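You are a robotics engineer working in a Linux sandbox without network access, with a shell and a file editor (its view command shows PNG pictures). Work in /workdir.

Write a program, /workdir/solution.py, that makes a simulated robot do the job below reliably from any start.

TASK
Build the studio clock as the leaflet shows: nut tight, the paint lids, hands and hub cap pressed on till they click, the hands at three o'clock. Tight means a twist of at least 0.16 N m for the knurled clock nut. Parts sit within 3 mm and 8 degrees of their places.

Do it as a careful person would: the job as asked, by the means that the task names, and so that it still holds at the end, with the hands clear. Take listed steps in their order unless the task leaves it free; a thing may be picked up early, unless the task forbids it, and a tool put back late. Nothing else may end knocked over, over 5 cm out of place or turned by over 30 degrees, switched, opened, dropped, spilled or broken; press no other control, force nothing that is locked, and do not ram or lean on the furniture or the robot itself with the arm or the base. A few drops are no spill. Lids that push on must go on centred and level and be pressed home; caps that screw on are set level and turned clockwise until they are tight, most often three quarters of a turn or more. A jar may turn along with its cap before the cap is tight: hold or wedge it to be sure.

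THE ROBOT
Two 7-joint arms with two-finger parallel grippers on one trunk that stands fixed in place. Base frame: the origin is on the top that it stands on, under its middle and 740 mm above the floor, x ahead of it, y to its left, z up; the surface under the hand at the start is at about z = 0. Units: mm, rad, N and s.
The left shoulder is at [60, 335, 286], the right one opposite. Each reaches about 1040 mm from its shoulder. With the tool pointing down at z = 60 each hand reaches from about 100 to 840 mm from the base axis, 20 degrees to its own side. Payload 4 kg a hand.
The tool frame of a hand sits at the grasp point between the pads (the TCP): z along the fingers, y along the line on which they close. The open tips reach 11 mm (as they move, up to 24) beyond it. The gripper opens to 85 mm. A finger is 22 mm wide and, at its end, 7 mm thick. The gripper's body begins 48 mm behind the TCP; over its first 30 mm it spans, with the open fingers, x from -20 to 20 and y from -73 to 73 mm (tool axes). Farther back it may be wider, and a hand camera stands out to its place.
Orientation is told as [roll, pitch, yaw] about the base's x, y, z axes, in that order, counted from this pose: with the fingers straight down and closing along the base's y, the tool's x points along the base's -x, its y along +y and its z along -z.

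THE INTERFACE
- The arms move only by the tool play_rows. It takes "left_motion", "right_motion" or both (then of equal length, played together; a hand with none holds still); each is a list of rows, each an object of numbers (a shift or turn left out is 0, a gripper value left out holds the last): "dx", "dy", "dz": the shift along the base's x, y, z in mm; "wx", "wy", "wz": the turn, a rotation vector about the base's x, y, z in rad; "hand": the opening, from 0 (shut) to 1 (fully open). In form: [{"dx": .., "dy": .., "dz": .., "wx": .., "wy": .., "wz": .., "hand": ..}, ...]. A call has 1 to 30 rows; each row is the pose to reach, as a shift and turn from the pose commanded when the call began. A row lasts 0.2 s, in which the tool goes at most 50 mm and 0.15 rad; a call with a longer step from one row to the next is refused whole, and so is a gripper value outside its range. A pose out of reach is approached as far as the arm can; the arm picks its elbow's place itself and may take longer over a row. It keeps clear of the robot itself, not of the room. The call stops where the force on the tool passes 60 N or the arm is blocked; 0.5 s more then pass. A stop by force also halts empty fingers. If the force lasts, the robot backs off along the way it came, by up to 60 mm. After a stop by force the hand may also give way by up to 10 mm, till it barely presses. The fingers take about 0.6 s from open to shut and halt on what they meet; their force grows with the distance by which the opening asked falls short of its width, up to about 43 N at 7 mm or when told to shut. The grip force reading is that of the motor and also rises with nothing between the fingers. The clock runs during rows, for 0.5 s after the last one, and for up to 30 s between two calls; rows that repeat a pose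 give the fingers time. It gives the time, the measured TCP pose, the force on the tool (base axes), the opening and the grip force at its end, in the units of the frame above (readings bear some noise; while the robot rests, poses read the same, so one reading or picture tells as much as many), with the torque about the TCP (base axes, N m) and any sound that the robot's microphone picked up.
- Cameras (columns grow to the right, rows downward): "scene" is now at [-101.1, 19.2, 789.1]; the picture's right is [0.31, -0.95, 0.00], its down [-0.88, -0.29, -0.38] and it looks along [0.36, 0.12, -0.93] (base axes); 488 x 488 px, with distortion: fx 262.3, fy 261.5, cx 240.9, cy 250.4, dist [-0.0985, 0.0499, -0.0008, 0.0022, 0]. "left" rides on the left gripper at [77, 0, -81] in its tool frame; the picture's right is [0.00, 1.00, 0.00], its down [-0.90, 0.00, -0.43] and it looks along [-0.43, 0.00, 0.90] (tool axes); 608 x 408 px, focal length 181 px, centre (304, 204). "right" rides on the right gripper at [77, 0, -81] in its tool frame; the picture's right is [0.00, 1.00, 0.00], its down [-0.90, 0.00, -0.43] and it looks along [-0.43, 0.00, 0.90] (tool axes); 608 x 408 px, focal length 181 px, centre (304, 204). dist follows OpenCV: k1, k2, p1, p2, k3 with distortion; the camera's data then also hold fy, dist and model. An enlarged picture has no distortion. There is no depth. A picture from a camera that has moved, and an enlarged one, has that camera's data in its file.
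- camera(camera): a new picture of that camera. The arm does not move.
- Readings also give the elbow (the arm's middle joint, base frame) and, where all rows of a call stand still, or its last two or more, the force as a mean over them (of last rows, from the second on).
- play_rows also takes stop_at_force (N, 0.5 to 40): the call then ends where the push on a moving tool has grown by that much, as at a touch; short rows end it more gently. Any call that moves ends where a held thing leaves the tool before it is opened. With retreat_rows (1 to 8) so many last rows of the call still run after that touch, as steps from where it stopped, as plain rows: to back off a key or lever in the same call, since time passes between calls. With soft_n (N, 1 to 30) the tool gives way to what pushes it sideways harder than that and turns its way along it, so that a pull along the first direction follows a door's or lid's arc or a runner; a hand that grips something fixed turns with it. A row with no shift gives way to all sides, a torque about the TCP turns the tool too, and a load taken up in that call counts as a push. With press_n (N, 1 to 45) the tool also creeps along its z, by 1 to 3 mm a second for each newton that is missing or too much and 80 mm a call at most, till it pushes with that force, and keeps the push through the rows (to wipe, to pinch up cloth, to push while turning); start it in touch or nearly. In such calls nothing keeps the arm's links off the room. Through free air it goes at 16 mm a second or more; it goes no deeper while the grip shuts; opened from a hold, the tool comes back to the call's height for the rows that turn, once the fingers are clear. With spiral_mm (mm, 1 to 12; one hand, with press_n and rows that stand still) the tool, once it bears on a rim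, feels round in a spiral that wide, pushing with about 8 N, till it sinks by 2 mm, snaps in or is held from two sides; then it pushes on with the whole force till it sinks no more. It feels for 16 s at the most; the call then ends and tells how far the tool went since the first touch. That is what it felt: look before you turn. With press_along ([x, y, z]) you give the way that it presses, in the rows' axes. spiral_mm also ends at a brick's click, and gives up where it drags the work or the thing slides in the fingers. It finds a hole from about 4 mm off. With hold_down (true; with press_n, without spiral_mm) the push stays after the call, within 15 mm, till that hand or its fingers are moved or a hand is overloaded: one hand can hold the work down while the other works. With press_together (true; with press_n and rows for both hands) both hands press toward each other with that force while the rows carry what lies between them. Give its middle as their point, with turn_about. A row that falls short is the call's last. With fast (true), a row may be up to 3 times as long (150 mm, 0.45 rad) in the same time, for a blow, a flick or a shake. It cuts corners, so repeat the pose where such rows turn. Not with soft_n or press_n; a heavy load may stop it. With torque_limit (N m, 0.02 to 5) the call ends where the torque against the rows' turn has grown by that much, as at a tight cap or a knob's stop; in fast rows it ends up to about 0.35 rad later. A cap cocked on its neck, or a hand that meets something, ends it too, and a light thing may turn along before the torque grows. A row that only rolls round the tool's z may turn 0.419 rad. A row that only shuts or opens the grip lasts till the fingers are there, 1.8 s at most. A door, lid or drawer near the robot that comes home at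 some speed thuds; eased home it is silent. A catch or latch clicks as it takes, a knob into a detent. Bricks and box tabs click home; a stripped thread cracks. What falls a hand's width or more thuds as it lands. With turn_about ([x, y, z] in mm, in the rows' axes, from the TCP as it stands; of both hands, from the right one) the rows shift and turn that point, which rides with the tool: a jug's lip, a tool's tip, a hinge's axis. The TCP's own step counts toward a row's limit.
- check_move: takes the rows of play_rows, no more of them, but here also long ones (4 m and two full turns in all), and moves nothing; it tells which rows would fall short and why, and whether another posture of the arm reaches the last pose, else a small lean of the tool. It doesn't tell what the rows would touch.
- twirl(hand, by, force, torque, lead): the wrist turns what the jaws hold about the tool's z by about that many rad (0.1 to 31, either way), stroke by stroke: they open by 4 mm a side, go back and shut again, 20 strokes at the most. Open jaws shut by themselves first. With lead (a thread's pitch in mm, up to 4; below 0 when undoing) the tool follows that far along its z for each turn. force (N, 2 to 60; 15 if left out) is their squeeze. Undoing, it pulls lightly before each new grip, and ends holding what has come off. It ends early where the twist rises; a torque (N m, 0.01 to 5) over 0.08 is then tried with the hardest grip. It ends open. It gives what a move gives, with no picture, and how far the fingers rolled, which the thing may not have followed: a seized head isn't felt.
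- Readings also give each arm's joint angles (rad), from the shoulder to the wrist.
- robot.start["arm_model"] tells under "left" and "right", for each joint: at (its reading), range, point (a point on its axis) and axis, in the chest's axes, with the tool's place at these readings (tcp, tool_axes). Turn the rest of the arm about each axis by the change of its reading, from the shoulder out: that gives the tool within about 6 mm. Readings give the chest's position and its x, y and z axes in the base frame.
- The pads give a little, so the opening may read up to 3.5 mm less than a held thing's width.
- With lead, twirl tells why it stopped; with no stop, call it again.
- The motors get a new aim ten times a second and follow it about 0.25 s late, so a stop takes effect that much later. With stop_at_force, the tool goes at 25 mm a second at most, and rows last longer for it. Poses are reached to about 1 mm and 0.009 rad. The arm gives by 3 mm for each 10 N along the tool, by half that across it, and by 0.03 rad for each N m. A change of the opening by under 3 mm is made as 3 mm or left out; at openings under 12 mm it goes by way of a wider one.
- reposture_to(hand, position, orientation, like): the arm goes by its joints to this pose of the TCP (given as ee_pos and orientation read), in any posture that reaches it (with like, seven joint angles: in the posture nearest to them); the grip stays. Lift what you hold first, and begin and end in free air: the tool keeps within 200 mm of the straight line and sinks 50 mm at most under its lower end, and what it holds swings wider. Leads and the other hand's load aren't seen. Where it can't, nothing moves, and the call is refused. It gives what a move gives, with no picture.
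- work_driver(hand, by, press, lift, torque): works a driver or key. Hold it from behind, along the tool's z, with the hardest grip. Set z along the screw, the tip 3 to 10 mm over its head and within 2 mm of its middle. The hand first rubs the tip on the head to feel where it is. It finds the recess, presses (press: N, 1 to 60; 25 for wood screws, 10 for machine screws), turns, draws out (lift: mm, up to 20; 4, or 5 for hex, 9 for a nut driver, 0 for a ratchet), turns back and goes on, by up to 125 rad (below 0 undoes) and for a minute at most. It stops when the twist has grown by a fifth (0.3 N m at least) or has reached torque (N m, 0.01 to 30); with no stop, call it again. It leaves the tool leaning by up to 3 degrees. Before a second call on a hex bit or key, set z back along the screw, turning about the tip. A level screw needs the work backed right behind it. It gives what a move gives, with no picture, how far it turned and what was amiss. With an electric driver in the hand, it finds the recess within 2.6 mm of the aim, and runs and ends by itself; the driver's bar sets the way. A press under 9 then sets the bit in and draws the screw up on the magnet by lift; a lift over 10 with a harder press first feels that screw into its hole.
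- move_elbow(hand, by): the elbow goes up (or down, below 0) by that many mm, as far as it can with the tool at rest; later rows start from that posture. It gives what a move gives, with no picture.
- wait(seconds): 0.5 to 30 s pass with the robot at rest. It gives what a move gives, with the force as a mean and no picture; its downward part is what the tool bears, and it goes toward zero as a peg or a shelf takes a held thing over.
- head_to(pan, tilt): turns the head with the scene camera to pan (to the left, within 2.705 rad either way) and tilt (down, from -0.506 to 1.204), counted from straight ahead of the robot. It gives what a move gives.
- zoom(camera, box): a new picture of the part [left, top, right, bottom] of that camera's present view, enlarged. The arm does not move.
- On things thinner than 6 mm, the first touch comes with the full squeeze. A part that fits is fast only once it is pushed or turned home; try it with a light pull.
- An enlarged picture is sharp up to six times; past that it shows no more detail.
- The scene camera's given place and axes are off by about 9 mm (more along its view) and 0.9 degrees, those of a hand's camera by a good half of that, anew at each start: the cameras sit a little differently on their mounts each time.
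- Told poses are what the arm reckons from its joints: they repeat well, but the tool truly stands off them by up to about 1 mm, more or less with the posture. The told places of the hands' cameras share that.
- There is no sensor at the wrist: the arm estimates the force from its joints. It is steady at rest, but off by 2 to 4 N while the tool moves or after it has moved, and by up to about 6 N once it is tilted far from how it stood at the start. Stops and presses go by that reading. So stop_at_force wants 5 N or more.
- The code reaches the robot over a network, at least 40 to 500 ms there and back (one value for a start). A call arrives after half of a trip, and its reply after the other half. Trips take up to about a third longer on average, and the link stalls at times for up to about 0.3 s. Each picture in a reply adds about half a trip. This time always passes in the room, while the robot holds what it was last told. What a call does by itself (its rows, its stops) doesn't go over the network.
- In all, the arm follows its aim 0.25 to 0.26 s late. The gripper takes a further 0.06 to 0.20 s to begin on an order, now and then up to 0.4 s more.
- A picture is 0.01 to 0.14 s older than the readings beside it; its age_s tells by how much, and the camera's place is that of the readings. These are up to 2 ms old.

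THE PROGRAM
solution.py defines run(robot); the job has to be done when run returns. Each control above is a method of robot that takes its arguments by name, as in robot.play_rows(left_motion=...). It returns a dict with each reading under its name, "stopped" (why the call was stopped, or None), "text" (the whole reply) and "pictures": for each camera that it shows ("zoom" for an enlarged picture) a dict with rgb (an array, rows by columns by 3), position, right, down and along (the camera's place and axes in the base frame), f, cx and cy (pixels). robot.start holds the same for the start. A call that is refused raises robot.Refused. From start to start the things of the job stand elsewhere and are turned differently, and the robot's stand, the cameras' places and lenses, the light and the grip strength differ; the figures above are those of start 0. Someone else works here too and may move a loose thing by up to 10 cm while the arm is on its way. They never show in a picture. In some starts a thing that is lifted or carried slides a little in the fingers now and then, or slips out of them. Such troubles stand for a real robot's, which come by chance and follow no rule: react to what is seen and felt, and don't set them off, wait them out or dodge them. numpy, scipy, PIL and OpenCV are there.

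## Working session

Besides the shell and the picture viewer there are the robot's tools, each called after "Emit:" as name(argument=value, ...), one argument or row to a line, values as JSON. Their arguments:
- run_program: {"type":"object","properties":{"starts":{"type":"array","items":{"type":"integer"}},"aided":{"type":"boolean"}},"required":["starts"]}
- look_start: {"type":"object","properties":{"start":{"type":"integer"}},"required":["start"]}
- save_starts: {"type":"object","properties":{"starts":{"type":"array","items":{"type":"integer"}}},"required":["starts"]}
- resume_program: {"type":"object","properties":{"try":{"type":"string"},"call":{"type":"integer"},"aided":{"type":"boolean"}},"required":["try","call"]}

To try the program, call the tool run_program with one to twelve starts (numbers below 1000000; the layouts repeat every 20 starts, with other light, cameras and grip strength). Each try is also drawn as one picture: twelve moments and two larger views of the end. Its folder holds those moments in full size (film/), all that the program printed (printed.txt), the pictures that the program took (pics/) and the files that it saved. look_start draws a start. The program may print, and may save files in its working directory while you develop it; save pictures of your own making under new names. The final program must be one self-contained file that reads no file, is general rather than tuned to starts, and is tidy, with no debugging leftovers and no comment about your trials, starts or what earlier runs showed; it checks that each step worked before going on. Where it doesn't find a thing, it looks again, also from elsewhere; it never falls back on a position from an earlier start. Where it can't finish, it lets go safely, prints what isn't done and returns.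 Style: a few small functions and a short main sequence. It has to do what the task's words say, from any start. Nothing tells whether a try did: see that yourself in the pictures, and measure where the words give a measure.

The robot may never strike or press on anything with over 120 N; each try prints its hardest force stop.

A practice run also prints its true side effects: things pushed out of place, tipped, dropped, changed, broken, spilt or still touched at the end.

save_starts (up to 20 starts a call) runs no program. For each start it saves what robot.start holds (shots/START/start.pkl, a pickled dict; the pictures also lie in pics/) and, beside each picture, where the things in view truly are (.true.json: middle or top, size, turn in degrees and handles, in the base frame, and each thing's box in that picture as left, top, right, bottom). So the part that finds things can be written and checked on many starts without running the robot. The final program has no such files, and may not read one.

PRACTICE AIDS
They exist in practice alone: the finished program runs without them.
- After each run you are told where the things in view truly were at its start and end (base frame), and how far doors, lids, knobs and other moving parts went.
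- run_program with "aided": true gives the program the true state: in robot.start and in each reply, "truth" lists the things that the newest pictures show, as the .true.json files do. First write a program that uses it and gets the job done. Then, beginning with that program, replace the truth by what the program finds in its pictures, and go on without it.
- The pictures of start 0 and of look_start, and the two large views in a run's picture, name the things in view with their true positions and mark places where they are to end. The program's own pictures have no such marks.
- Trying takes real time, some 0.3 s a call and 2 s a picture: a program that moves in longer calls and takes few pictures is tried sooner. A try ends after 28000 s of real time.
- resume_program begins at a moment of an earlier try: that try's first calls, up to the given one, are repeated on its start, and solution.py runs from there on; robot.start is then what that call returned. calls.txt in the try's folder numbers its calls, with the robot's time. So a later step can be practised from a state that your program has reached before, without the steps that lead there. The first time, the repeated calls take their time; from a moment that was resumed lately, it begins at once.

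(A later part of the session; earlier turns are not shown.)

Emit:
run_program(
  starts=[154,157,159,160,163,165,167,169,173,175,176,178],
)

```text
start 154: the program ran to its end; ended at 530 s after 236 calls; force stops 0; side effects: none; picture: runs/088_start154/film.png
truly, at the start (base frame, mm): clock back middle [333.0, 261.0, 15.0], turned -33.0 degrees; clock movement middle [554.0, -65.0, 31.0], turned 72.0 degrees; rubber gasket middle [216.0, 52.0, 17.0], turned -92.0 degrees; wooden palette middle [389.0, 578.0, 34.0], turned -6.0 degrees; brass washer middle [266.0, 50.0, 17.0], turned -92.0 degrees; knurled clock nut middle [317.0, 61.0, 13.0], turned 143.0 degrees; yellow paint lid middle [136.0, 0.0, 11.0], turned 25.0 degrees; orange paint lid middle [265.0, -260.0, 11.0], turned -22.0 degrees; red paint lid middle [275.0, -204.0, 11.0], turned 101.0 degrees; pink paint lid middle [253.0, -47.0, 11.0], turned -105.0 degrees; purple paint lid middle [325.0, -152.0, 11.0], turned -85.0 degrees; blue paint lid middle [409.0, -82.0, 11.0], turned -86.0 degrees; teal paint lid middle [319.0, -37.0, 11.0], turned -86.0 degrees; green paint lid middle [459.0, -32.0, 11.0], turned -108.0 degrees; brown paint lid middle [153.0, -68.0, 11.0], turned 39.0 degrees; black paint lid middle [359.0, -104.0, 11.0], turned -27.0 degrees
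truly, at the end (base frame, mm): clock back middle [331.0, 260.0, 15.0], turned -40.0 degrees; clock movement middle [334.0, 264.0, 35.0], turned -40.0 degrees; wooden palette middle [329.0, 361.0, 40.0], turned -44.0 degrees; brass washer middle [266.0, 50.0, 17.0], turned -92.0 degrees; knurled clock nut middle [317.0, 61.0, 13.0], turned 143.0 degrees; yellow paint lid middle [136.0, 0.0, 11.0], turned 25.0 degrees; orange paint lid middle [265.0, -260.0, 11.0], turned -22.0 degrees; red paint lid middle [275.0, -204.0, 11.0], turned 101.0 degrees; pink paint lid middle [253.0, -47.0, 11.0], turned -105.0 degrees; purple paint lid middle [325.0, -152.0, 11.0], turned -85.0 degrees; blue paint lid middle [409.0, -82.0, 11.0], turned -86.0 degrees; teal paint lid middle [319.0, -37.0, 11.0], turned -86.0 degrees; green paint lid middle [459.0, -32.0, 11.0], turned -108.0 degrees; brown paint lid middle [153.0, -68.0, 11.0], turned 39.0 degrees; black paint lid middle [359.0, -104.0, 11.0], turned -27.0 degrees; grey paint lid middle [375.0, -216.0, 11.0], turned 131.0 degrees
#148 left arm  row 15 (left hand): held thing left tool; commande
#189 clock is not where it was
#200 clock is not where it was
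#210 clock is not where it was
#220 clock is not where it was
#230 clock is not where it was
Stopped: the clock is not where it was. Not fitted: palette, washer, nut, pink lid, red lid, orange lid, yellow lid, green lid, teal lid, blue lid, purple lid, white lid, grey lid, black lid, brown lid, hour hand, minute hand, hub cap
built 2 cpu 92

start 157: the program ran to its end; ended at 3872 s after 2988 calls; force stops 0; side effects: none; picture: runs/088_start157/film.png
truly, at the start (base frame, mm): clock back middle [359.0, 284.0, 15.0], turned -109.0 degrees; clock movement middle [497.0, -110.0, 31.0], turned 34.0 degrees; rubber gasket middle [214.0, 65.0, 17.0], turned -87.0 degrees; wooden palette middle [292.0, 563.0, 34.0], turned 1.0 degrees; brass washer middle [264.0, 68.0, 17.0], turned -87.0 degrees; knurled clock nut middle [321.0, 83.0, 13.0], turned -28.0 degrees; yellow paint lid middle [223.0, -30.0, 11.0], turned -103.0 degrees; orange paint lid middle [162.0, -129.0, 11.0], turned 114.0 degrees; red paint lid middle [355.0, -180.0, 11.0], turned 17.0 degrees; pink paint lid middle [353.0, -26.0, 11.0], turned -89.0 degrees; purple paint lid middle [323.0, -257.0, 11.0], turned 27.0 degrees; blue paint lid middle [340.0, -89.0, 11.0], turned -94.0 degrees; teal paint lid middle [310.0, -21.0, 11.0], turned -93.0 degrees; green paint lid middle [395.0, -42.0, 11.0], turned -72.0 degrees; brown paint lid middle [94.0, 61.0, 11.0], turned 21.0 degrees; black paint lid middle [420.0, -100.0, 11.0], turned -116.0 degrees
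truly, at the end (base frame, mm): clock movement middle [362.0, 288.0, 35.0], turned -43.0 degrees; wooden palette middle [332.0, 309.0, 26.0], turned -44.0 degrees; brass washer middle [358.0, 284.0, 31.0], turned 118.0 degrees; knurled clock nut middle [358.0, 284.0, 37.0], turned -62.0 degrees; yellow paint lid middle [223.0, -30.0, 11.0], turned -103.0 degrees; orange paint lid middle [162.0, -129.0, 11.0], turned 114.0 degrees; red paint lid middle [355.0, -180.0, 11.0], turned 17.0 degrees; pink paint lid middle [353.0, -26.0, 11.0], turned -89.0 degrees; purple paint lid middle [323.0, -257.0, 11.0], turned 27.0 degrees; blue paint lid middle [340.0, -89.0, 11.0], turned -94.0 degrees; teal paint lid middle [310.0, -21.0, 11.0], turned -93.0 degrees; green paint lid middle [395.0, -42.0, 11.0], turned -72.0 degrees; brown paint lid middle [94.0, 61.0, 11.0], turned 21.0 degrees; black paint lid middle [420.0, -100.0, 11.0], turned -116.0 degrees; grey paint lid middle [268.0, -193.0, 11.0], turned 72.0 degrees; white paint lid middle [254.0, -77.0, 11.0], turned -19.0 degrees
#204 left arm  row 6 (left hand): held thing left tool; commanded
#2986 nut does not tighten
Stopped: the nut does not tighten. Not fitted: nut, pink lid, red lid, orange lid, yellow lid, green lid, teal lid, blue lid, purple lid, white lid, grey lid, black lid, brown lid, hour hand, minute hand, hub cap
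built 4 cpu 608

start 159: the program ran to its end; ended at 1460 s after 793 calls; force stops 0; side effects: none; picture: runs/088_start159/film.png
truly, at the start (base frame, mm): clock back middle [267.0, 210.0, 15.0], turned 40.0 degrees; clock movement middle [431.0, -142.0, 31.0], turned -102.0 degrees; rubber gasket middle [153.0, -14.0, 17.0], turned -87.0 degrees; wooden palette middle [217.0, 524.0, 34.0], turned 5.0 degrees; brass washer middle [203.0, -12.0, 17.0], turned -87.0 degrees; knurled clock nut middle [250.0, -9.0, 13.0], turned -87.0 degrees; yellow paint lid middle [160.0, -101.0, 11.0], turned 69.0 degrees; orange paint lid middle [180.0, -261.0, 11.0], turned -130.0 degrees; red paint lid middle [303.0, -230.0, 11.0], turned 45.0 degrees; pink paint lid middle [304.0, -92.0, 11.0], turned -87.0 degrees; purple paint lid middle [330.0, -284.0, 11.0], turned 64.0 degrees; blue paint lid middle [173.0, -156.0, 11.0], turned -64.0 degrees; teal paint lid middle [260.0, -121.0, 11.0], turned -76.0 degrees; green paint lid middle [363.0, -97.0, 11.0], turned -93.0 degrees; brown paint lid middle [-29.0, -110.0, 11.0], turned 41.0 degrees; black paint lid middle [340.0, -163.0, 11.0], turned -97.0 degrees
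truly, at the end (base frame, mm): wooden palette middle [266.0, 245.0, 26.0], turned -87.0 degrees; brass washer middle [268.0, 209.0, 31.0], turned -178.0 degrees; knurled clock nut middle [268.0, 209.0, 36.0], turned -11.0 degrees; yellow paint lid middle [347.0, 213.0, 36.0], turned 117.0 degrees; orange paint lid middle [339.0, 173.0, 36.0], turned 157.0 degrees; red paint lid middle [311.0, 142.0, 36.0], turned 92.0 degrees; pink paint lid middle [272.0, 129.0, 36.0], turned -54.0 degrees; purple paint lid middle [231.0, 138.0, 36.0], turned 97.0 degrees; blue paint lid middle [200.0, 166.0, 36.0], turned -46.0 degrees; teal paint lid middle [188.0, 205.0, 36.0], turned -73.0 degrees; green paint lid middle [196.0, 246.0, 36.0], turned -61.0 degrees; brown paint lid middle [224.0, 277.0, 36.0], turned 149.0 degrees; black paint lid middle [264.0, 289.0, 36.0], turned -20.0 degrees; grey paint lid middle [304.0, 280.0, 36.0], turned -146.0 degrees; white paint lid middle [335.0, 253.0, 36.0], turned -107.0 degrees; short clock hand middle [268.0, 196.0, 48.0], turned -87.0 degrees
built 20 cpu 109

start 160: the program ran to its end; ended at 1485 s after 776 calls; force stops 0; side effects: none; picture: runs/088_start160/film.png
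truly, at the start (base frame, mm): clock back middle [269.0, 181.0, 15.0], turned 96.0 degrees; clock movement middle [465.0, -250.0, 31.0], turned -164.0 degrees; rubber gasket middle [240.0, -10.0, 17.0], turned -90.0 degrees; wooden palette middle [317.0, 469.0, 34.0], turned 17.0 degrees; brass washer middle [290.0, -10.0, 17.0], turned -90.0 degrees; knurled clock nut middle [331.0, 14.0, 13.0], turned 11.0 degrees; yellow paint lid middle [146.0, 33.0, 11.0], turned -41.0 degrees; orange paint lid middle [179.0, -164.0, 11.0], turned 160.0 degrees; red paint lid middle [356.0, -208.0, 11.0], turned 40.0 degrees; pink paint lid middle [365.0, -90.0, 11.0], turned -104.0 degrees; purple paint lid middle [205.0, -248.0, 11.0], turned -165.0 degrees; blue paint lid middle [347.0, -157.0, 11.0], turned -76.0 degrees; teal paint lid middle [191.0, 27.0, 11.0], turned -101.0 degrees; green paint lid middle [416.0, -96.0, 11.0], turned -118.0 degrees; brown paint lid middle [217.0, -116.0, 11.0], turned -62.0 degrees; black paint lid middle [417.0, -161.0, 11.0], turned -83.0 degrees
truly, at the end (base frame, mm): clock back middle [270.0, 181.0, 15.0], turned 11.0 degrees; wooden palette middle [235.0, 174.0, 26.0], turned 11.0 degrees; brass washer middle [270.0, 181.0, 31.0], turned -154.0 degrees; knurled clock nut middle [270.0, 182.0, 36.0], turned -58.0 degrees; yellow paint lid middle [254.0, 260.0, 36.0], turned 31.0 degrees; orange paint lid middle [296.0, 257.0, 36.0], turned 157.0 degrees; red paint lid middle [330.0, 235.0, 36.0], turned 66.0 degrees; pink paint lid middle [349.0, 197.0, 36.0], turned -63.0 degrees; purple paint lid middle [346.0, 156.0, 36.0], turned 162.0 degrees; blue paint lid middle [323.0, 122.0, 36.0], turned -37.0 degrees; teal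 paint lid middle [286.0, 103.0, 36.0], turned -150.0 degrees; green paint lid middle [245.0, 106.0, 36.0], turned -151.0 degrees; brown paint lid middle [210.0, 129.0, 36.0], turned -96.0 degrees; black paint lid middle [192.0, 166.0, 36.0], turned -72.0 degrees; grey paint lid middle [194.0, 207.0, 36.0], turned -149.0 degrees; white paint lid middle [217.0, 242.0, 36.0], turned -159.0 degrees
#491 blue lid is not where it was
built 20 cpu 111

start 163: the program ran to its end; ended at 2139 s after 1138 calls; force stops 0; side effects: none; picture: runs/088_start163/film.png
truly, at the start (base frame, mm): clock back middle [301.0, 399.0, 15.0], turned 156.0 degrees; clock movement middle [10.0, 132.0, 31.0], turned 55.0 degrees; rubber gasket middle [190.0, 190.0, 17.0], turned -90.0 degrees; wooden palette middle [197.0, 714.0, 34.0], turned 18.0 degrees; brass washer middle [240.0, 190.0, 17.0], turned -90.0 degrees; knurled clock nut middle [287.0, 190.0, 13.0], turned -90.0 degrees; yellow paint lid middle [186.0, 94.0, 11.0], turned -78.0 degrees; orange paint lid middle [78.0, 32.0, 11.0], turned -49.0 degrees; red paint lid middle [355.0, 10.0, 11.0], turned 81.0 degrees; pink paint lid middle [303.0, 108.0, 11.0], turned -90.0 degrees; purple paint lid middle [219.0, -33.0, 11.0], turned -10.0 degrees; blue paint lid middle [309.0, 57.0, 11.0], turned -53.0 degrees; teal paint lid middle [262.0, 102.0, 11.0], turned -97.0 degrees; green paint lid middle [345.0, 106.0, 11.0], turned -93.0 degrees; brown paint lid middle [153.0, 22.0, 11.0], turned -96.0 degrees; black paint lid middle [440.0, 51.0, 11.0], turned -116.0 degrees
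truly, at the end (base frame, mm): wooden palette middle [284.0, 452.0, 26.0], turned -66.0 degrees; brass washer middle [299.0, 419.0, 31.0], turned -97.0 degrees; knurled clock nut middle [299.0, 419.0, 36.0], turned -159.0 degrees; yellow paint lid middle [372.0, 451.0, 36.0], turned -146.0 degrees; orange paint lid middle [378.0, 410.0, 36.0], turned -56.0 degrees; red paint lid middle [363.0, 372.0, 36.0], turned 103.0 degrees; pink paint lid middle [331.0, 346.0, 36.0], turned -68.0 degrees; purple paint lid middle [290.0, 340.0, 36.0], turned -73.0 degrees; blue paint lid middle [251.0, 355.0, 36.0], turned -44.0 degrees; teal paint lid middle [225.0, 387.0, 36.0], turned -75.0 degrees; green paint lid middle [219.0, 428.0, 36.0], turned 4.0 degrees; brown paint lid middle [234.0, 467.0, 36.0], turned -58.0 degrees; black paint lid middle [267.0, 493.0, 36.0], turned -91.0 degrees; grey paint lid middle [308.0, 499.0, 36.0], turned -115.0 degrees; white paint lid middle [346.0, 484.0, 36.0], turned -28.0 degrees; short clock hand middle [304.0, 407.0, 48.0], turned -66.0 degrees
#488 left arm  row 12 (left hand): held thing left tool; commande
#581 left arm  row 15 (left hand): held thing left tool; commande
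#919 left arm  row 14 (left hand): held thing left tool; commande
#1040 left arm  row 4 (left hand): held thing left tool; commanded
built 20 cpu 216

start 165: the program ran to its end; ended at 1432 s after 909 calls; force stops 0; side effects: none; picture: runs/088_start165/film.png
truly, at the start (base frame, mm): clock back middle [297.0, 248.0, 15.0], turned -64.0 degrees; clock movement middle [496.0, -143.0, 31.0], turned 103.0 degrees; rubber gasket middle [226.0, 38.0, 17.0], turned -87.0 degrees; wooden palette middle [275.0, 524.0, 34.0], turned -7.0 degrees; brass washer middle [275.0, 41.0, 17.0], turned -87.0 degrees; knurled clock nut middle [337.0, 2.0, 13.0], turned -110.0 degrees; yellow paint lid middle [110.0, 11.0, 11.0], turned 61.0 degrees; orange paint lid middle [155.0, -96.0, 11.0], turned -77.0 degrees; red paint lid middle [253.0, -46.0, 11.0], turned 73.0 degrees; pink paint lid middle [368.0, -50.0, 11.0], turned -91.0 degrees; purple paint lid middle [375.0, -201.0, 11.0], turned 38.0 degrees; blue paint lid middle [370.0, -151.0, 11.0], turned 2.0 degrees; teal paint lid middle [303.0, -50.0, 11.0], turned -99.0 degrees; green paint lid middle [414.0, -52.0, 11.0], turned -93.0 degrees; brown paint lid middle [282.0, -178.0, 11.0], turned 65.0 degrees; black paint lid middle [485.0, -78.0, 11.0], turned -96.0 degrees
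truly, at the end (base frame, mm): wooden palette middle [263.0, 242.0, 26.0], turned 10.0 degrees; knurled clock nut middle [298.0, 248.0, 36.0], turned -97.0 degrees; yellow paint lid middle [285.0, 326.0, 36.0], turned 10.0 degrees; orange paint lid middle [326.0, 322.0, 36.0], turned 7.0 degrees; red paint lid middle [360.0, 298.0, 36.0], turned 97.0 degrees; pink paint lid middle [377.0, 261.0, 36.0], turned -37.0 degrees; purple paint lid middle [373.0, 220.0, 36.0], turned -13.0 degrees; blue paint lid middle [349.0, 186.0, 36.0], turned 26.0 degrees; teal paint lid middle [311.0, 169.0, 36.0], turned -90.0 degrees; green paint lid middle [270.0, 173.0, 36.0], turned -98.0 degrees; brown paint lid middle [236.0, 197.0, 36.0], turned 45.0 degrees; black paint lid middle [219.0, 234.0, 36.0], turned -86.0 degrees; grey paint lid middle [223.0, 275.0, 36.0], turned -148.0 degrees; white paint lid middle [247.0, 309.0, 36.0], turned 30.0 degrees; short clock hand middle [311.0, 250.0, 48.0], turned 10.0 degrees; long clock hand middle [294.0, 269.0, 56.0], turned 10.0 degrees
#725 right arm was stopped: fell short
#810 hub cap does not stay in its place
#829 hub cap is not where it was
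#872 hub cap is not where it was
#905 no arm reaches hub cap
#907 no arm reaches hub cap
#907 no arm reaches hub cap
Stopped: no arm reaches the hub cap. Not fitted: hub cap
built 19 cpu 132

start 167: the program ran to its end; ended at 1384 s after 801 calls; force stops 0; side effects: none; picture: runs/088_start167/film.png
truly, at the start (base frame, mm): clock back middle [267.0, 279.0, 15.0], turned -109.0 degrees; clock movement middle [507.0, -45.0, 31.0], turned 142.0 degrees; rubber gasket middle [132.0, 53.0, 17.0], turned -88.0 degrees; wooden palette middle [337.0, 547.0, 34.0], turned 1.0 degrees; brass washer middle [182.0, 54.0, 17.0], turned -88.0 degrees; knurled clock nut middle [184.0, 11.0, 13.0], turned 110.0 degrees; yellow paint lid middle [167.0, -40.0, 11.0], turned -164.0 degrees; orange paint lid middle [100.0, -83.0, 11.0], turned -95.0 degrees; red paint lid middle [430.0, -146.0, 11.0], turned 70.0 degrees; pink paint lid middle [486.0, 36.0, 11.0], turned -3.0 degrees; purple paint lid middle [338.0, -201.0, 11.0], turned 21.0 degrees; blue paint lid middle [351.0, -123.0, 11.0], turned -78.0 degrees; teal paint lid middle [226.0, -62.0, 11.0], turned -56.0 degrees; green paint lid middle [346.0, -53.0, 11.0], turned -104.0 degrees; brown paint lid middle [258.0, -126.0, 11.0], turned -4.0 degrees; black paint lid middle [431.0, -57.0, 11.0], turned -126.0 degrees
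truly, at the end (base frame, mm): clock back middle [270.0, 278.0, 15.0], turned -158.0 degrees; clock movement middle [272.0, 272.0, 35.0], turned -158.0 degrees; wooden palette middle [304.0, 291.0, 26.0], turned -158.0 degrees; brass washer middle [270.0, 277.0, 31.0], turned -9.0 degrees; knurled clock nut middle [270.0, 277.0, 36.0], turned 84.0 degrees; yellow paint lid middle [300.0, 203.0, 36.0], turned -144.0 degrees; orange paint lid middle [259.0, 198.0, 36.0], turned -88.0 degrees; red paint lid middle [221.0, 214.0, 36.0], turned 76.0 degrees; pink paint lid middle [196.0, 248.0, 36.0], turned -41.0 degrees; purple paint lid middle [191.0, 289.0, 36.0], turned -2.0 degrees; blue paint lid middle [207.0, 327.0, 36.0], turned -115.0 degrees; teal paint lid middle [240.0, 352.0, 36.0], turned -79.0 degrees; green paint lid middle [281.0, 357.0, 36.0], turned -82.0 degrees; brown paint lid middle [319.0, 341.0, 36.0], turned 63.0 degrees; black paint lid middle [344.0, 308.0, 36.0], turned 121.0 degrees; grey paint lid middle [349.0, 266.0, 36.0], turned -169.0 degrees
built 20 cpu 120

start 169: the program ran to its end; ended at 1198 s after 560 calls; force stops 0; side effects: none; picture: runs/088_start169/film.png
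truly, at the start (base frame, mm): clock back middle [324.0, 221.0, 15.0], turned 158.0 degrees; clock movement middle [432.0, -325.0, 31.0], turned 74.0 degrees; rubber gasket middle [229.0, 17.0, 17.0], turned -89.0 degrees; wooden palette middle [317.0, 504.0, 34.0], turned -1.0 degrees; brass washer middle [279.0, 18.0, 17.0], turned -89.0 degrees; knurled clock nut middle [326.0, 19.0, 13.0], turned -89.0 degrees; yellow paint lid middle [178.0, 55.0, 11.0], turned -107.0 degrees; orange paint lid middle [195.0, -222.0, 11.0], turned -99.0 degrees; red paint lid middle [366.0, -220.0, 11.0], turned -63.0 degrees; pink paint lid middle [354.0, -79.0, 11.0], turned -80.0 degrees; purple paint lid middle [314.0, -252.0, 11.0], turned -113.0 degrees; blue paint lid middle [462.0, -67.0, 11.0], turned -92.0 degrees; teal paint lid middle [207.0, -96.0, 11.0], turned -94.0 degrees; green paint lid middle [411.0, -93.0, 11.0], turned -70.0 degrees; brown paint lid middle [146.0, -102.0, 11.0], turned 41.0 degrees; black paint lid middle [373.0, -136.0, 11.0], turned -81.0 degrees
truly, at the end (base frame, mm): wooden palette middle [291.0, 206.0, 26.0], turned 22.0 degrees; knurled clock nut middle [325.0, 220.0, 36.0], turned 176.0 degrees; yellow paint lid middle [178.0, 55.0, 11.0], turned -107.0 degrees; orange paint lid middle [195.0, -222.0, 11.0], turned -99.0 degrees; red paint lid middle [174.0, -94.0, 11.0], turned -166.0 degrees; pink paint lid middle [398.0, 250.0, 36.0], turned -28.0 degrees; purple paint lid middle [304.0, -259.0, 11.0], turned -119.0 degrees; blue paint lid middle [462.0, -67.0, 11.0], turned -92.0 degrees; teal paint lid middle [209.0, -96.0, 11.0], turned -95.0 degrees; green paint lid middle [411.0, -93.0, 11.0], turned -70.0 degrees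; brown paint lid middle [140.0, -108.0, 11.0], turned 44.0 degrees; black paint lid middle [373.0, -136.0, 11.0], turned -81.0 degrees; grey paint lid middle [422.0, -146.0, 11.0], turned 107.0 degrees; white paint lid middle [293.0, -170.0, 11.0], turned -102.0 degrees; short clock hand middle [374.0, 23.0, 12.0], turned -89.0 degrees; long clock hand middle [421.0, 23.0, 12.0], turned -179.0 degrees
#383 left arm  row 5 (left hand): held thing left tool; commanded
#429 fingers found no room beside red lid
#474 left arm  row 21 (left hand): held thing left tool; commande
#521 fingers found no room beside red lid
#537 fingers found no room beside red lid
#554 fingers found no room beside red lid
Stopped: the fingers found no room beside the red lid. Not fitted: red lid, orange lid, yellow lid, green lid, teal lid, blue lid, purple lid, white lid, grey lid, black lid, brown lid, hour hand, minute hand, hub cap
built 6 cpu 149

start 173: the program ran to its end; ended at 1249 s after 654 calls; force stops 0; side effects: none; picture: runs/088_start173/film.png
truly, at the start (base frame, mm): clock back middle [249.0, 640.0, 15.0], turned 121.0 degrees; clock movement middle [561.0, 211.0, 31.0], turned 54.0 degrees; rubber gasket middle [240.0, 440.0, 17.0], turned -90.0 degrees; wooden palette middle [283.0, 969.0, 34.0], turned 17.0 degrees; brass washer middle [290.0, 440.0, 17.0], turned -90.0 degrees; knurled clock nut middle [341.0, 410.0, 13.0], turned -82.0 degrees; orange paint lid middle [164.0, 207.0, 11.0], turned 106.0 degrees; red paint lid middle [254.0, 182.0, 11.0], turned -168.0 degrees; pink paint lid middle [360.0, 357.0, 11.0], turned -96.0 degrees; purple paint lid middle [206.0, 269.0, 11.0], turned 118.0 degrees; blue paint lid middle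 [449.0, 291.0, 11.0], turned 102.0 degrees; teal paint lid middle [193.0, 361.0, 11.0], turned -119.0 degrees; green paint lid middle [408.0, 358.0, 11.0], turned -90.0 degrees; brown paint lid middle [158.0, 311.0, 11.0], turned 24.0 degrees; black paint lid middle [477.0, 344.0, 11.0], turned -78.0 degrees; grey paint lid middle [393.0, 299.0, 11.0], turned -60.0 degrees
truly, at the end (base frame, mm): wooden palette middle [267.0, 596.0, 26.0], turned 18.0 degrees; knurled clock nut middle [302.0, 607.0, 36.0], turned -35.0 degrees; yellow paint lid middle [278.0, 683.0, 36.0], turned -159.0 degrees; orange paint lid middle [319.0, 685.0, 36.0], turned -41.0 degrees; red paint lid middle [356.0, 666.0, 36.0], turned 120.0 degrees; pink paint lid middle [378.0, 631.0, 36.0], turned 11.0 degrees; purple paint lid middle [380.0, 589.0, 36.0], turned -44.0 degrees; blue paint lid middle [361.0, 553.0, 36.0], turned -166.0 degrees; teal paint lid middle [326.0, 530.0, 36.0], turned -12.0 degrees; green paint lid middle [285.0, 529.0, 36.0], turned -117.0 degrees; brown paint lid middle [158.0, 311.0, 11.0], turned 24.0 degrees; black paint lid middle [226.0, 583.0, 36.0], turned -75.0 degrees; grey paint lid middle [224.0, 624.0, 36.0], turned -87.0 degrees; white paint lid middle [243.0, 661.0, 36.0], turned -179.0 degrees; short clock hand middle [385.0, 442.0, 12.0], turned -90.0 degrees; long clock hand middle [449.0, 421.0, 12.0], turned -174.0 degrees
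#608 right arm was stopped: fell short
#616 right arm was stopped: fell short
#624 right arm was stopped: fell short
#632 right arm was stopped: fell short
#640 right arm was stopped: fell short
#648 right arm was stopped: fell short
Stopped: the right arm was stopped: fell short. Not fitted: brown lid, hour hand, minute hand, hub cap
built 16 cpu 102

start 175: the program ran to its end; ended at 1451 s after 777 calls; force stops 0; side effects: none; picture: runs/088_start175/film.png
truly, at the start (base frame, mm): clock back middle [266.0, 281.0, 15.0], turned 168.0 degrees; clock movement middle [512.0, -130.0, 31.0], turned -149.0 degrees; rubber gasket middle [218.0, 58.0, 17.0], turned -92.0 degrees; wooden palette middle [306.0, 560.0, 34.0], turned 7.0 degrees; brass washer middle [268.0, 56.0, 17.0], turned -92.0 degrees; knurled clock nut middle [315.0, 55.0, 13.0], turned -92.0 degrees; yellow paint lid middle [152.0, -86.0, 11.0], turned -10.0 degrees; orange paint lid middle [359.0, -223.0, 11.0], turned 70.0 degrees; red paint lid middle [342.0, -173.0, 11.0], turned 68.0 degrees; pink paint lid middle [350.0, -66.0, 11.0], turned -85.0 degrees; purple paint lid middle [225.0, -279.0, 11.0], turned 23.0 degrees; blue paint lid middle [231.0, -45.0, 11.0], turned 50.0 degrees; teal paint lid middle [295.0, -37.0, 11.0], turned -97.0 degrees; green paint lid middle [431.0, -36.0, 11.0], turned -68.0 degrees; brown paint lid middle [279.0, -159.0, 11.0], turned -78.0 degrees; black paint lid middle [512.0, -43.0, 11.0], turned -114.0 degrees
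truly, at the end (base frame, mm): clock back middle [267.0, 282.0, 15.0], turned 161.0 degrees; clock movement middle [265.0, 278.0, 35.0], turned 161.0 degrees; wooden palette middle [300.0, 271.0, 26.0], turned 161.0 degrees; brass washer middle [266.0, 283.0, 31.0], turned -4.0 degrees; knurled clock nut middle [266.0, 283.0, 36.0], turned -90.0 degrees; yellow paint lid middle [240.0, 207.0, 36.0], turned 12.0 degrees; orange paint lid middle [206.0, 230.0, 36.0], turned 81.0 degrees; red paint lid middle [188.0, 268.0, 36.0], turned 139.0 degrees; pink paint lid middle [191.0, 309.0, 36.0], turned -149.0 degrees; purple paint lid middle [214.0, 343.0, 36.0], turned 34.0 degrees; blue paint lid middle [251.0, 361.0, 36.0], turned 60.0 degrees; teal paint lid middle [292.0, 358.0, 36.0], turned -43.0 degrees; green paint lid middle [327.0, 335.0, 36.0], turned -27.0 degrees; brown paint lid middle [345.0, 298.0, 36.0], turned -53.0 degrees; black paint lid middle [342.0, 257.0, 36.0], turned 166.0 degrees; grey paint lid middle [319.0, 222.0, 36.0], turned -99.0 degrees
#138 fingers found no room beside palette
built 20 cpu 109

start 176: the program ran to its end; ended at 1317 s after 800 calls; force stops 0; side effects: none; picture: runs/088_start176/film.png
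truly, at the start (base frame, mm): clock back middle [320.0, 275.0, 15.0], turned 160.0 degrees; clock movement middle [594.0, -90.0, 31.0], turned -40.0 degrees; rubber gasket middle [240.0, 40.0, 17.0], turned -90.0 degrees; wooden palette middle [247.0, 574.0, 34.0], turned -22.0 degrees; brass washer middle [290.0, 40.0, 17.0], turned -90.0 degrees; knurled clock nut middle [336.0, 51.0, 13.0], turned -37.0 degrees; yellow paint lid middle [210.0, -108.0, 11.0], turned -91.0 degrees; orange paint lid middle [105.0, -195.0, 11.0], turned 42.0 degrees; red paint lid middle [226.0, -195.0, 11.0], turned -119.0 degrees; pink paint lid middle [256.0, -65.0, 11.0], turned -102.0 degrees; purple paint lid middle [277.0, -182.0, 11.0], turned 168.0 degrees; blue paint lid middle [476.0, -111.0, 11.0], turned -98.0 degrees; teal paint lid middle [351.0, -80.0, 11.0], turned -93.0 degrees; green paint lid middle [434.0, -35.0, 11.0], turned -109.0 degrees; brown paint lid middle [71.0, -37.0, 11.0], turned -134.0 degrees; black paint lid middle [378.0, -171.0, 11.0], turned 119.0 degrees
truly, at the end (base frame, mm): wooden palette middle [346.0, 298.0, 26.0], turned -136.0 degrees; brass washer middle [320.0, 273.0, 31.0], turned 43.0 degrees; knurled clock nut middle [320.0, 273.0, 36.0], turned -124.0 degrees; yellow paint lid middle [375.0, 215.0, 36.0], turned -62.0 degrees; orange paint lid middle [339.0, 196.0, 36.0], turned 56.0 degrees; red paint lid middle [298.0, 196.0, 36.0], turned -135.0 degrees; pink paint lid middle [262.0, 218.0, 36.0], turned -91.0 degrees; purple paint lid middle [242.0, 254.0, 36.0], turned 137.0 degrees; blue paint lid middle [243.0, 296.0, 36.0], turned -86.0 degrees; teal paint lid middle [265.0, 331.0, 36.0], turned -80.0 degrees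; green paint lid middle [301.0, 351.0, 36.0], turned -110.0 degrees; brown paint lid middle [342.0, 350.0, 36.0], turned -91.0 degrees; black paint lid middle [378.0, 329.0, 36.0], turned 179.0 degrees; grey paint lid middle [398.0, 292.0, 36.0], turned 109.0 degrees; white paint lid middle [397.0, 251.0, 36.0], turned -105.0 degrees; short clock hand middle [310.0, 264.0, 48.0], turned -137.0 degrees
#381 red lid is not where it was
built 20 cpu 118

start 178: the program ran to its end; ended at 1635 s after 921 calls; force stops 0; side effects: none; picture: runs/088_start178/film.png
truly, at the start (base frame, mm): clock back middle [186.0, 149.0, 15.0], turned 15.0 degrees; clock movement middle [430.0, 174.0, 31.0], turned 146.0 degrees; rubber gasket middle [218.0, -60.0, 17.0], turned -91.0 degrees; wooden palette middle [340.0, 423.0, 34.0], turned -7.0 degrees; brass washer middle [268.0, -61.0, 17.0], turned -91.0 degrees; knurled clock nut middle [244.0, -10.0, 11.0], turned 149.0 degrees; yellow paint lid middle [162.0, -78.0, 11.0], turned 61.0 degrees; orange paint lid middle [200.0, -160.0, 11.0], turned -109.0 degrees; red paint lid middle [224.0, -274.0, 11.0], turned 75.0 degrees; pink paint lid middle [339.0, -141.0, 11.0], turned 25.0 degrees; purple paint lid middle [285.0, -327.0, 11.0], turned 157.0 degrees; blue paint lid middle [362.0, -214.0, 11.0], turned -138.0 degrees; teal paint lid middle [263.0, -142.0, 11.0], turned -93.0 degrees; green paint lid middle [472.0, -148.0, 11.0], turned -62.0 degrees; brown paint lid middle [251.0, -212.0, 11.0], turned -112.0 degrees; black paint lid middle [422.0, -151.0, 11.0], turned 18.0 degrees
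truly, at the end (base frame, mm): clock back middle [186.0, 149.0, 15.0], turned -1.0 degrees; wooden palette middle [150.0, 149.0, 26.0], turned -1.0 degrees; brass washer middle [186.0, 148.0, 31.0], turned -40.0 degrees; knurled clock nut middle [187.0, 149.0, 36.0], turned 123.0 degrees; yellow paint lid middle [187.0, 229.0, 36.0], turned -16.0 degrees; orange paint lid middle [227.0, 217.0, 36.0], turned 160.0 degrees; red paint lid middle [256.0, 188.0, 36.0], turned 73.0 degrees; pink paint lid middle [266.0, 148.0, 36.0], turned 24.0 degrees; purple paint lid middle [255.0, 108.0, 36.0], turned -173.0 degrees; blue paint lid middle [225.0, 79.0, 36.0], turned 162.0 degrees; teal paint lid middle [185.0, 69.0, 36.0], turned -63.0 degrees; green paint lid middle [145.0, 80.0, 36.0], turned -83.0 degrees; brown paint lid middle [116.0, 110.0, 36.0], turned -157.0 degrees; black paint lid middle [106.0, 150.0, 36.0], turned 62.0 degrees; grey paint lid middle [117.0, 190.0, 36.0], turned -83.0 degrees; white paint lid middle [147.0, 219.0, 36.0], turned 42.0 degrees
#470 green lid is not where it was
#492 right arm  row 13 (right hand): held thing left tool; comman
built 20 cpu 160
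```

```bash
cd /workdir; nproc; awk '/mount brown/{f=1} f' runs/088_start173/log.txt | sed -E 's/^ *//' | cut -c1-330 | head -16; echo ======; awk '/mount hub cap/{f=1} f' runs/088_start165/log.txt | sed -E 's/^ *//; s/hand would fall short: row [0-9, ]+//; s/; another posture.*//' | cut -c1-200 | uniq -c -w 40 | head -70
```

```text
2
mount brown lid #600 t1083
bring brown lid #600 t1083
swing left [212.19 726.46]
swing right [ 380. -335.]
choose 7.7 right [158.56 312.47 9.08 -3.67 -0.32] [310. 209.82 9. -1.57 -0.32] final False 
calibrate right brown lid #605 t1103
move fell short [191. 312.1 89.6 0.82 0. ] F[-0.1 1.5 0.3] o85.2 right hand out of reach, approached as far as the arm can: row 14 (row 14: the arm would meet the other arm; short by 32.0 mm and 0.0 rad) q[ 1.06 1.2 -1.07 0.84 0.96 1.49 2.19]
!! TROUBLE the right arm was stopped: fell short
recover brown lid #608 t1114
swing right [ 380. -335.]
bring brown lid #612 t1126
choose 7.8 right [158.56 312.47 9.08 -3.67 -0.32] [310. 209.82 9. -1.57 -0.32] final False 
calibrate right brown lid #613 t1126
move fell short [191.31 311.98 89.7 0.82 0. ] F[-0.1 1.7 0. ] o85.2 right hand out of reach, approached as far as the arm can: row 14 (row 14: the arm would meet the other arm; short by 33.0 mm and 0.0 rad) q[ 1.05 1.2 -1.08 0.84 0.96 1.48 2.18]
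!! TROUBLE the right arm was stopped: fell short
recover brown lid #616 t1137
======
      1 mount hub cap #790 t1252
      1 bring hub cap #790 t1252
      1 choose 7.1 left [373.64 582.92 2.15 2.09 0. ] [298.42 248.02 62.36 2.52 0. ] final True 
      1 refind True 0.45 [305.46 567.34 0.45 0.  0. ]
      1 choose 4.7 left [305.46 567.34 2.15 2.88 0. ] [298.42 248.02 62.36 2.52 0. ] final True 
      1 refind True 0.46 [269.42 515.11 0.22 0.  0. ]
      1 choose 7.8 left [269.42 515.11 1.92 3.14 0. ] [298.42 248.02 62.36 2.52 0. ] final True 
      1 refind True 0.42 [299.61 513.95 0.  0.  0. ]
      1 choose 7.2 left [299.61 513.95 1.7 4.19 0. ] [298.42 248.02 62.36 2.52 0. ] final True 
      1 refind True 0.42 [264.93 495.86 0.  0.  0. ]
      1 choose 7.9 left [264.93 495.86 1.7 3.67 0. ] [298.42 248.02 62.36 2.52 0. ] final True 
      1 !! TROUBLE the hub cap does not stay in its place
      1 recover hub cap #810 t1274
      1 swing left [380. 335.]
      1 bring hub cap #813 t1284
      1 choose 7.9 left [264.93 495.86 1.7 2.88 0. ] [298.42 248.02 62.36 2.52 0. ] final True 
      1 refind True 0.43 [300.2 559.84 0.31 0.  0. ]
      1 choose 6.5 left [300.2 559.84 2.01 2.88 0. ] [298.42 248.02 62.36 2.52 0. ] final True 
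      1 refind True 0.46 [269.82 515.04 0.23 0.  0. ]
      1 choose 7.8 left [269.82 515.04 1.93 3.14 0. ] [298.42 248.02 62.36 2.52 0. ] final True 
      1 refind True 0.46 [270.49 517.21 0.15 0.  0. ]
      1 choose 7.9 left [270.49 517.21 1.85 2.88 0. ] [298.42 248.02 62.36 2.52 0. ] final True 
      1 take hub cap #826 t1297
      1 lower 0.3 [270.23 516.82 34.13 2.87 0.01] F[1.1 1.6 3.4] o25.6 
      1 loc measure v202 s0.12 [266.26 518.54 0.11 0.  0. ] d [-4.23 1.32 -0.04] 0.0
      1 crossing [270.44 517.86 7.24]
      1 tumbled v203 v204 0.20 [270.44 518.  7.1 ] axis [0.02 0.02 1. ]
      1 !! TROUBLE the hub cap is not where it was
      1 recover hub cap #829 t1305
      1 grip 30 -> [270.33 516.92 34.23 2.87 0.01] F[1.1 1.5 3.4] o29.6 
      1 swing left [380. 335.]
      1 look_for hub cap #833 t1314
      1 find_clock  #833 t1314
      1 swing left [431.08 214.99]
      1 loc seek_clock v205 s0.79 [299.06 247.98 0.12 9.4 0. ] d [ 0.75 0.31 -0.03] 0.1
      1 loc seek_clock v206 s0.79 [299.15 247.99 0.16 9.4 0. ] d [-1.92 -3.79 0.16] -0.6
      1 seek_clock True [299.06 247.98 0.12 9.4 0. ]
      1 stance_over left [299.17 248.32 82.  1.57 0. ]
      1 swing left [380. 335.]
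      1 loc sight_clock v207 s0.86 [298.03 247.83 0.28 9.11 0.06] d [-1.02 -0.16 0.16] -0.3
      1 loc offset v208 s0.61 [298.88 241.75 60.78 9.11 0. ] d [ 0.74 -6.41 0. ] 0.0
      1 sits False
      1 survey  #841 t1329
      1 swing left [388.47 545.25]
      1 swing left [380.52 112.81]
      1 swing left [212.19 726.46]
      1 swing right [ 414.99 -173.51]
      1 survey hub 0.48[168. 181.] wall 928.0
      1 bring hub cap #861 t1352
      1 swing right [ 380. -335.]
      1 choose 9.8 right [168.24 180.66 3.39 -1.57 0. ] [298.15 248.16 62.48 -1.67 0. ] final True 
      2 refind False 0.48 [168.24 180.66 1.69 0.  0. ]
      1 !! TROUBLE the hub cap is not where it was
      1 recover hub cap #872 t1365
      1 swing right [ 380. -335.]
      1 look_for hub cap #876 t1376
      1 find_clock  #876 t1376
      1 swing right [ 212.19 -726.46]
      1 swing left [431.14 215.17]
      1 loc seek_clock v209 s0.83 [298.85 247.9 0.14 9.41 0. ] d [ 0.82 0.07 -0.14] 0.3
      1 loc seek_clock v210 s0.68 [298.79 247.98 -0.05 -20.6 0. ] d [ 0.05 2.63 -0.05] -10.6
      1 seek_clock True [298.85 247.9 0.14 9.41 0. ]
      1 stance_over left [298.96 248.23 82.  1.57 0. ]
      1 swing left [380. 335.]
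      1 loc sight_clock v211 s0.85 [298.22 247.68 0.32 9.26 0.09] d [-0.63 -0.22 0.18] -0.2
      1 loc offset v212 s0.65 [299.12 241.56 60.82 9.26 0. ] d [ 0.78 -6.46 0. ] 0.0
      1 sits False
      1 survey  #885 t1395
      1 swing left [388.55 545.13]
      1 swing left [380.43 112.69]
```

```bash
cd /workdir && for d in runs/088_* runs/087_*; do echo $d $(stat -c %y $d/v001.jpg | cut -c12-16) $(stat -c %y $d/log.txt | cut -c12-16) $(stat -c %y $d/calls.txt | cut -c12-16) $(wc -l < $d/calls.txt) $(grep -c -E "zoom|camera" $d/calls.txt); done; uptime; free -g | head -2; df -h /workdir | tail -1
```

```text
runs/088_start154 23:18 23:32 00:00 236 84
runs/088_start157 23:18 03:30 00:00 2988 1338
runs/088_start159 23:18 00:00 00:00 793 216
runs/088_start160 23:18 00:02 00:00 776 216
runs/088_start163 23:18 00:13 00:00 1138 314
runs/088_start165 23:19 00:03 00:00 909 259
runs/088_start167 23:18 00:00 00:00 801 218
runs/088_start169 23:19 23:54 00:00 560 168
runs/088_start173 23:19 23:55 00:00 654 172
runs/088_start175 23:18 00:01 00:00 777 216
runs/088_start176 23:18 23:57 00:00 800 218
runs/088_start178 23:19 00:05 00:00 921 243
runs/087_start113 23:06 23:09 00:00 100 37
runs/087_start127 23:05 23:11 00:00 115 40
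runs/087_start129 23:06 23:11 00:00 117 43
runs/087_start139 23:05 23:12 00:00 140 42
runs/087_start155 23:05 23:10 00:00 115 40
runs/087_start156 23:06 23:14 00:00 193 62
 03:37:46 up  6:28,  0 users,  load average: 0.00, 0.06, 0.03
               total        used        free      shared  buff/cache   available
Mem:               3           0           3           0           0           3
/dev/vda        252G  8.2G   73G  11% /
```

```bash
cd /workdir && awk '/mount nut/{f=1} f' runs/088_start157/log.txt | sed -E 's/^ *//' | grep -v -E "^swing|seek_clock" | cut -c1-150 | head -75; grep -n -B12 "TROUBLE the left" runs/088_start157/log.txt | cut -c1-160 | head -20
```

```text
mount nut #190 t390
bring nut #190 t390
choose 0.1 left [322.1 84.05 10.05 2.88 0. ] [359. 284.87 31.17 2.66 0. ] final True 
refind True 0.96 [320.96 83.07 8.  0.  0. ]
choose 0.0 left [320.96 83.07 9.5 2.88 0. ] [359. 284.87 31.17 2.66 0. ] final True 
take nut #195 t396
lower -0.3 [320.75 83.39 41.17 2.88 -0. ] F[2.7 0.5 0.8] o33.6 
loc measure v51 s1.00 [321.61 83.07 7.29 0.  0. ] d [ 0.65 -0. -0.71] 0.0
crossing [321.09 83.08 6.31]
lower -0.2 [321.05 83.59 7.97 2.88 -0. ] F[ 2. -0.3 0.8] o33.6 
grip 0 -> [321.45 83.19 8.27 2.88 -0. ] F[1.9 0.2 0.8] o22.1 
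grip 0 -> [321.45 83.19 8.27 2.88 -0. ] F[1.9 0.4 0.8] o22.1 
hover left nut #202 t410
move stopped in row [327.27 116.08 90.78 2.85 0. ] F[ 2.5 -0.2 0.7] o0.0 stopped in row 6 (left hand): the held thing left the tool q[ 0.29 0.43 -0.5 
!! TROUBLE the left arm was stopped: stopped in row 6 (left hand): the held thing left the tool; the commanded pose is now the measured one
recover nut #204 t413
look_for nut #207 t419
find_clock  #207 t419
stance_over left [359.82 285.35 82.  1.57 0. ]
loc sight_clock v54 s1.00 [359.4 285.15 -0.99 -42.54 0.19] d [-0.47 -0.37 -0.43] 0.1
loc offset v55 s0.40 [359.68 281.08 29.71 -42.54 0. ] d [ 0.34 -3.91 0. ] 0.0
sits False
survey  #215 t436
survey pink 0.86[352. -26.] blue 0.84[339. -89.] black 0.84[ 419. -100.] minute 0.77[405. 99.] nut 0.98[303. 72.] grey 0.86[ 268. -193.] teal 0.79[312
bring nut #235 t471
choose 0.1 right [302.86 72.29 10.44 -2.36 0. ] [359.35 284.98 31.21 -1.79 0. ] final True 
refind True 0.83 [301.59 71.39 8.  0.  0. ]
choose 0.1 right [301.59 71.39 9.5 -2.62 0. ] [359.35 284.98 31.21 -1.79 0. ] final True 
take nut #242 t486
lower 0.4 [301.6 71.8 41.9 -2.62 0. ] F[-0.2 0.2 -0.3] o33.6 
loc measure v56 s0.64 [305.81 73.73 14.1 0.  0. ] d [4.22 2.34 6.1 ] 0.0
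crossing [301.54 71.35 5.74]
tumbled v57 v58 0.72 [301.23 70.99 7.06] axis [0.08 0.05 1. ]
lower -0.2 [302. 71.6 8. -2.62 0. ] F[ 1. -1.3 -0.6] o33.6 
grip 0 -> [302.1 71.6 8.2 -2.62 0. ] F[ 1.1 -1.4 -0.4] o20.8 
grip 0 -> [302.1 71.6 8.2 -2.62 0. ] F[ 1.1 -1.3 -0.3] o20.8 
hover right nut #249 t502
loc check_hold v59 s0.54 [359.86 283.82 74.7 47.38 0.31] d [-0.21 -1.04 0. ] 0.0
held v60 s0.64 [-0.01 0.06 -1.21] [0. 0. 0.]
loc sight_clock v61 s0.99 [359.13 284.72 -0.71 -42.28 0.27] d [-0.27 -0.43 0.29] 0.3
insert right nut #252 t507
lower 0.4 [359.27 286.01 38.85 -1.79 0.01] F[ 1.1 0.1 -1.7] o20.8 
press 6 None [359.22 286.1 31.35 -1.79 0.01] F[-0.8 -2.9 6.1] o20.8 
wind 3.14 twist -0.17 wound 2.3 o20.8
grip 29 -> [359.56 284.65 31.3 -4.04 0. ] F[-0.1 -0.3 -2.3] o29.1 
move fell short [359.36 285.74 85. -4.04 0. ] F[-1.9 0.9 -1.8] o29.1  q[ 1.37 1.2 1. 0.68 -0.9 1.53 -1.71]
stance_over right [359.08 284.56 82. -4.04 0. ]
loc sight_clock v62 s1.00 [359.11 284.9 -0.19 -42.65 0.21] d [-0.02 0.18 0.52] -0.4
lower -0.4 [359.34 284.76 33.57 0.67 0. ] F[-0.4 0.2 -0.8] o29.1 
grip 0 -> [359.46 284.77 33.68 0.67 0. ] F[-0.1 0.2 -1. ] o20.8 
wind 30.75 twist -0.08 wound 7.0 o20.8
loc sight_clock v63 s1.00 [359.22 284.37 -0.07 -42.82 0.21] d [ 0.11 -0.52 0.12] -0.2
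grip 29 -> [359.09 285.01 34.38 -4.04 0. ] F[-0.6 -0.2 -1.2] o29.1 
lower -0.7 [358.38 284.86 33.35 0.66 0.01] F[-0.7 -1.5 -1.6] o29.1 
grip 0 -> [358.48 284.86 33.35 0.66 0.01] F[-0.8 -1.6 -1.5] o20.8 
wind 26.04 twist -0.09 wound 11.7 o20.8
loc sight_clock v64 s1.00 [358.55 284.24 0.16 -43.2 0.21] d [-0.67 -0.13 0.23] -0.4
grip 29 -> [358.78 284.27 34.07 -4.04 0. ] F[ 0.3 -0.8 -2.3] o29.1 
lower -0.2 [358.99 284.93 33.78 0.67 0. ] F[-0.1 0.2 -2.2] o29.1 
grip 0 -> [358.99 284.83 33.68 0.67 0. ] F[-0.1 0.2 -2.1] o20.8 
wind 21.32 twist -0.08 wound 16.4 o20.8
loc sight_clock v65 s1.00 [359.42 284.34 -0.1 -43.04 0.22] d [ 0.87 0.1 -0.26] 0.2
grip 29 -> [359.21 284.54 33.75 -4.04 0.01] F[ 0. -0.6 -0.2] o29.1 
lower -0.2 [358.59 285.03 33.78 0.67 0. ] F[-1.2 -0.7 -2.1] o29.1 
grip 0 -> [358.59 284.93 33.58 0.67 0. ] F[-1.2 -0.4 -2.2] o21.1 
wind 16.61 twist -0.08 wound 21.1 o21.1
loc sight_clock v66 s1.00 [359.38 284.3 -0.06 -43.01 0.23] d [-0.04 -0.05 0.03] 0.0
grip 29 -> [358.91 284.54 33.85 -4.04 0.01] F[-1.4 0.5 -2.1] o29.1 
lower 0.6 [359.29 284.53 34.58 0.67 0. ] F[-2. -0.9 -2.7] o29.1 
grip 0 -> [359.19 284.43 34.38 0.67 0. ] F[-2. -0.9 -2.7] o20.8 
wind 11.90 twist -0.03 wound 25.8 o20.8
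loc sight_clock v67 s1.00 [359. 284.3 -0.03 -43.17 0.2 ] d [-0.38 -0. 0.04] -0.2
grip 29 -> [359.54 284.43 34.4 -4.04 0. ] F[ 0. -0.6 -1.8] o29.1 
lower -0.1 [358.69 284.78 33.86 0.67 0. ] F[ 0.5 0. -2.5] o29.1 
grip 0 -> [358.69 284.78 33.66 0.67 0. ] F[ 0.5 0. -2.5] o20.8 
164-   choose 0.1 left [322.1 84.05 10.05 2.88 0. ] [359. 284.87 31.17 2.66 0. ] final True 
165-   refind True 0.96 [320.96 83.07 8.  0.  0. ]
166-   choose 0.0 left [320.96 83.07 9.5 2.88 0. ] [359. 284.87 31.17 2.66 0. ] final True 
167-   take nut #195 t396
168-    lower -0.3 [320.75 83.39 41.17 2.88 -0. ] F[2.7 0.5 0.8] o33.6 
169-    loc measure v51 s1.00 [321.61 83.07 7.29 0.  0. ] d [ 0.65 -0. -0.71] 0.0
170-    crossing [321.09 83.08 6.31]
171-    lower -0.2 [321.05 83.59 7.97 2.88 -0. ] F[ 2. -0.3 0.8] o33.6 
172-    grip 0 -> [321.45 83.19 8.27 2.88 -0. ] F[1.9 0.2 0.8] o22.1 
173-    grip 0 -> [321.45 83.19 8.27 2.88 -0. ] F[1.9 0.4 0.8] o22.1 
174-   hover left nut #202 t410
175-    move stopped in row [327.27 116.08 90.78 2.85 0. ] F[ 2.5 -0.2 0.7] o0.0 stopped in row 6 (left hand): the held thing left the tool q[ 0.29 0.43 -0.5 2.
176:    !! TROUBLE the left arm was stopped: stopped in row 6 (left hand): the held thing left the tool; the commanded pose is now the measured one
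```

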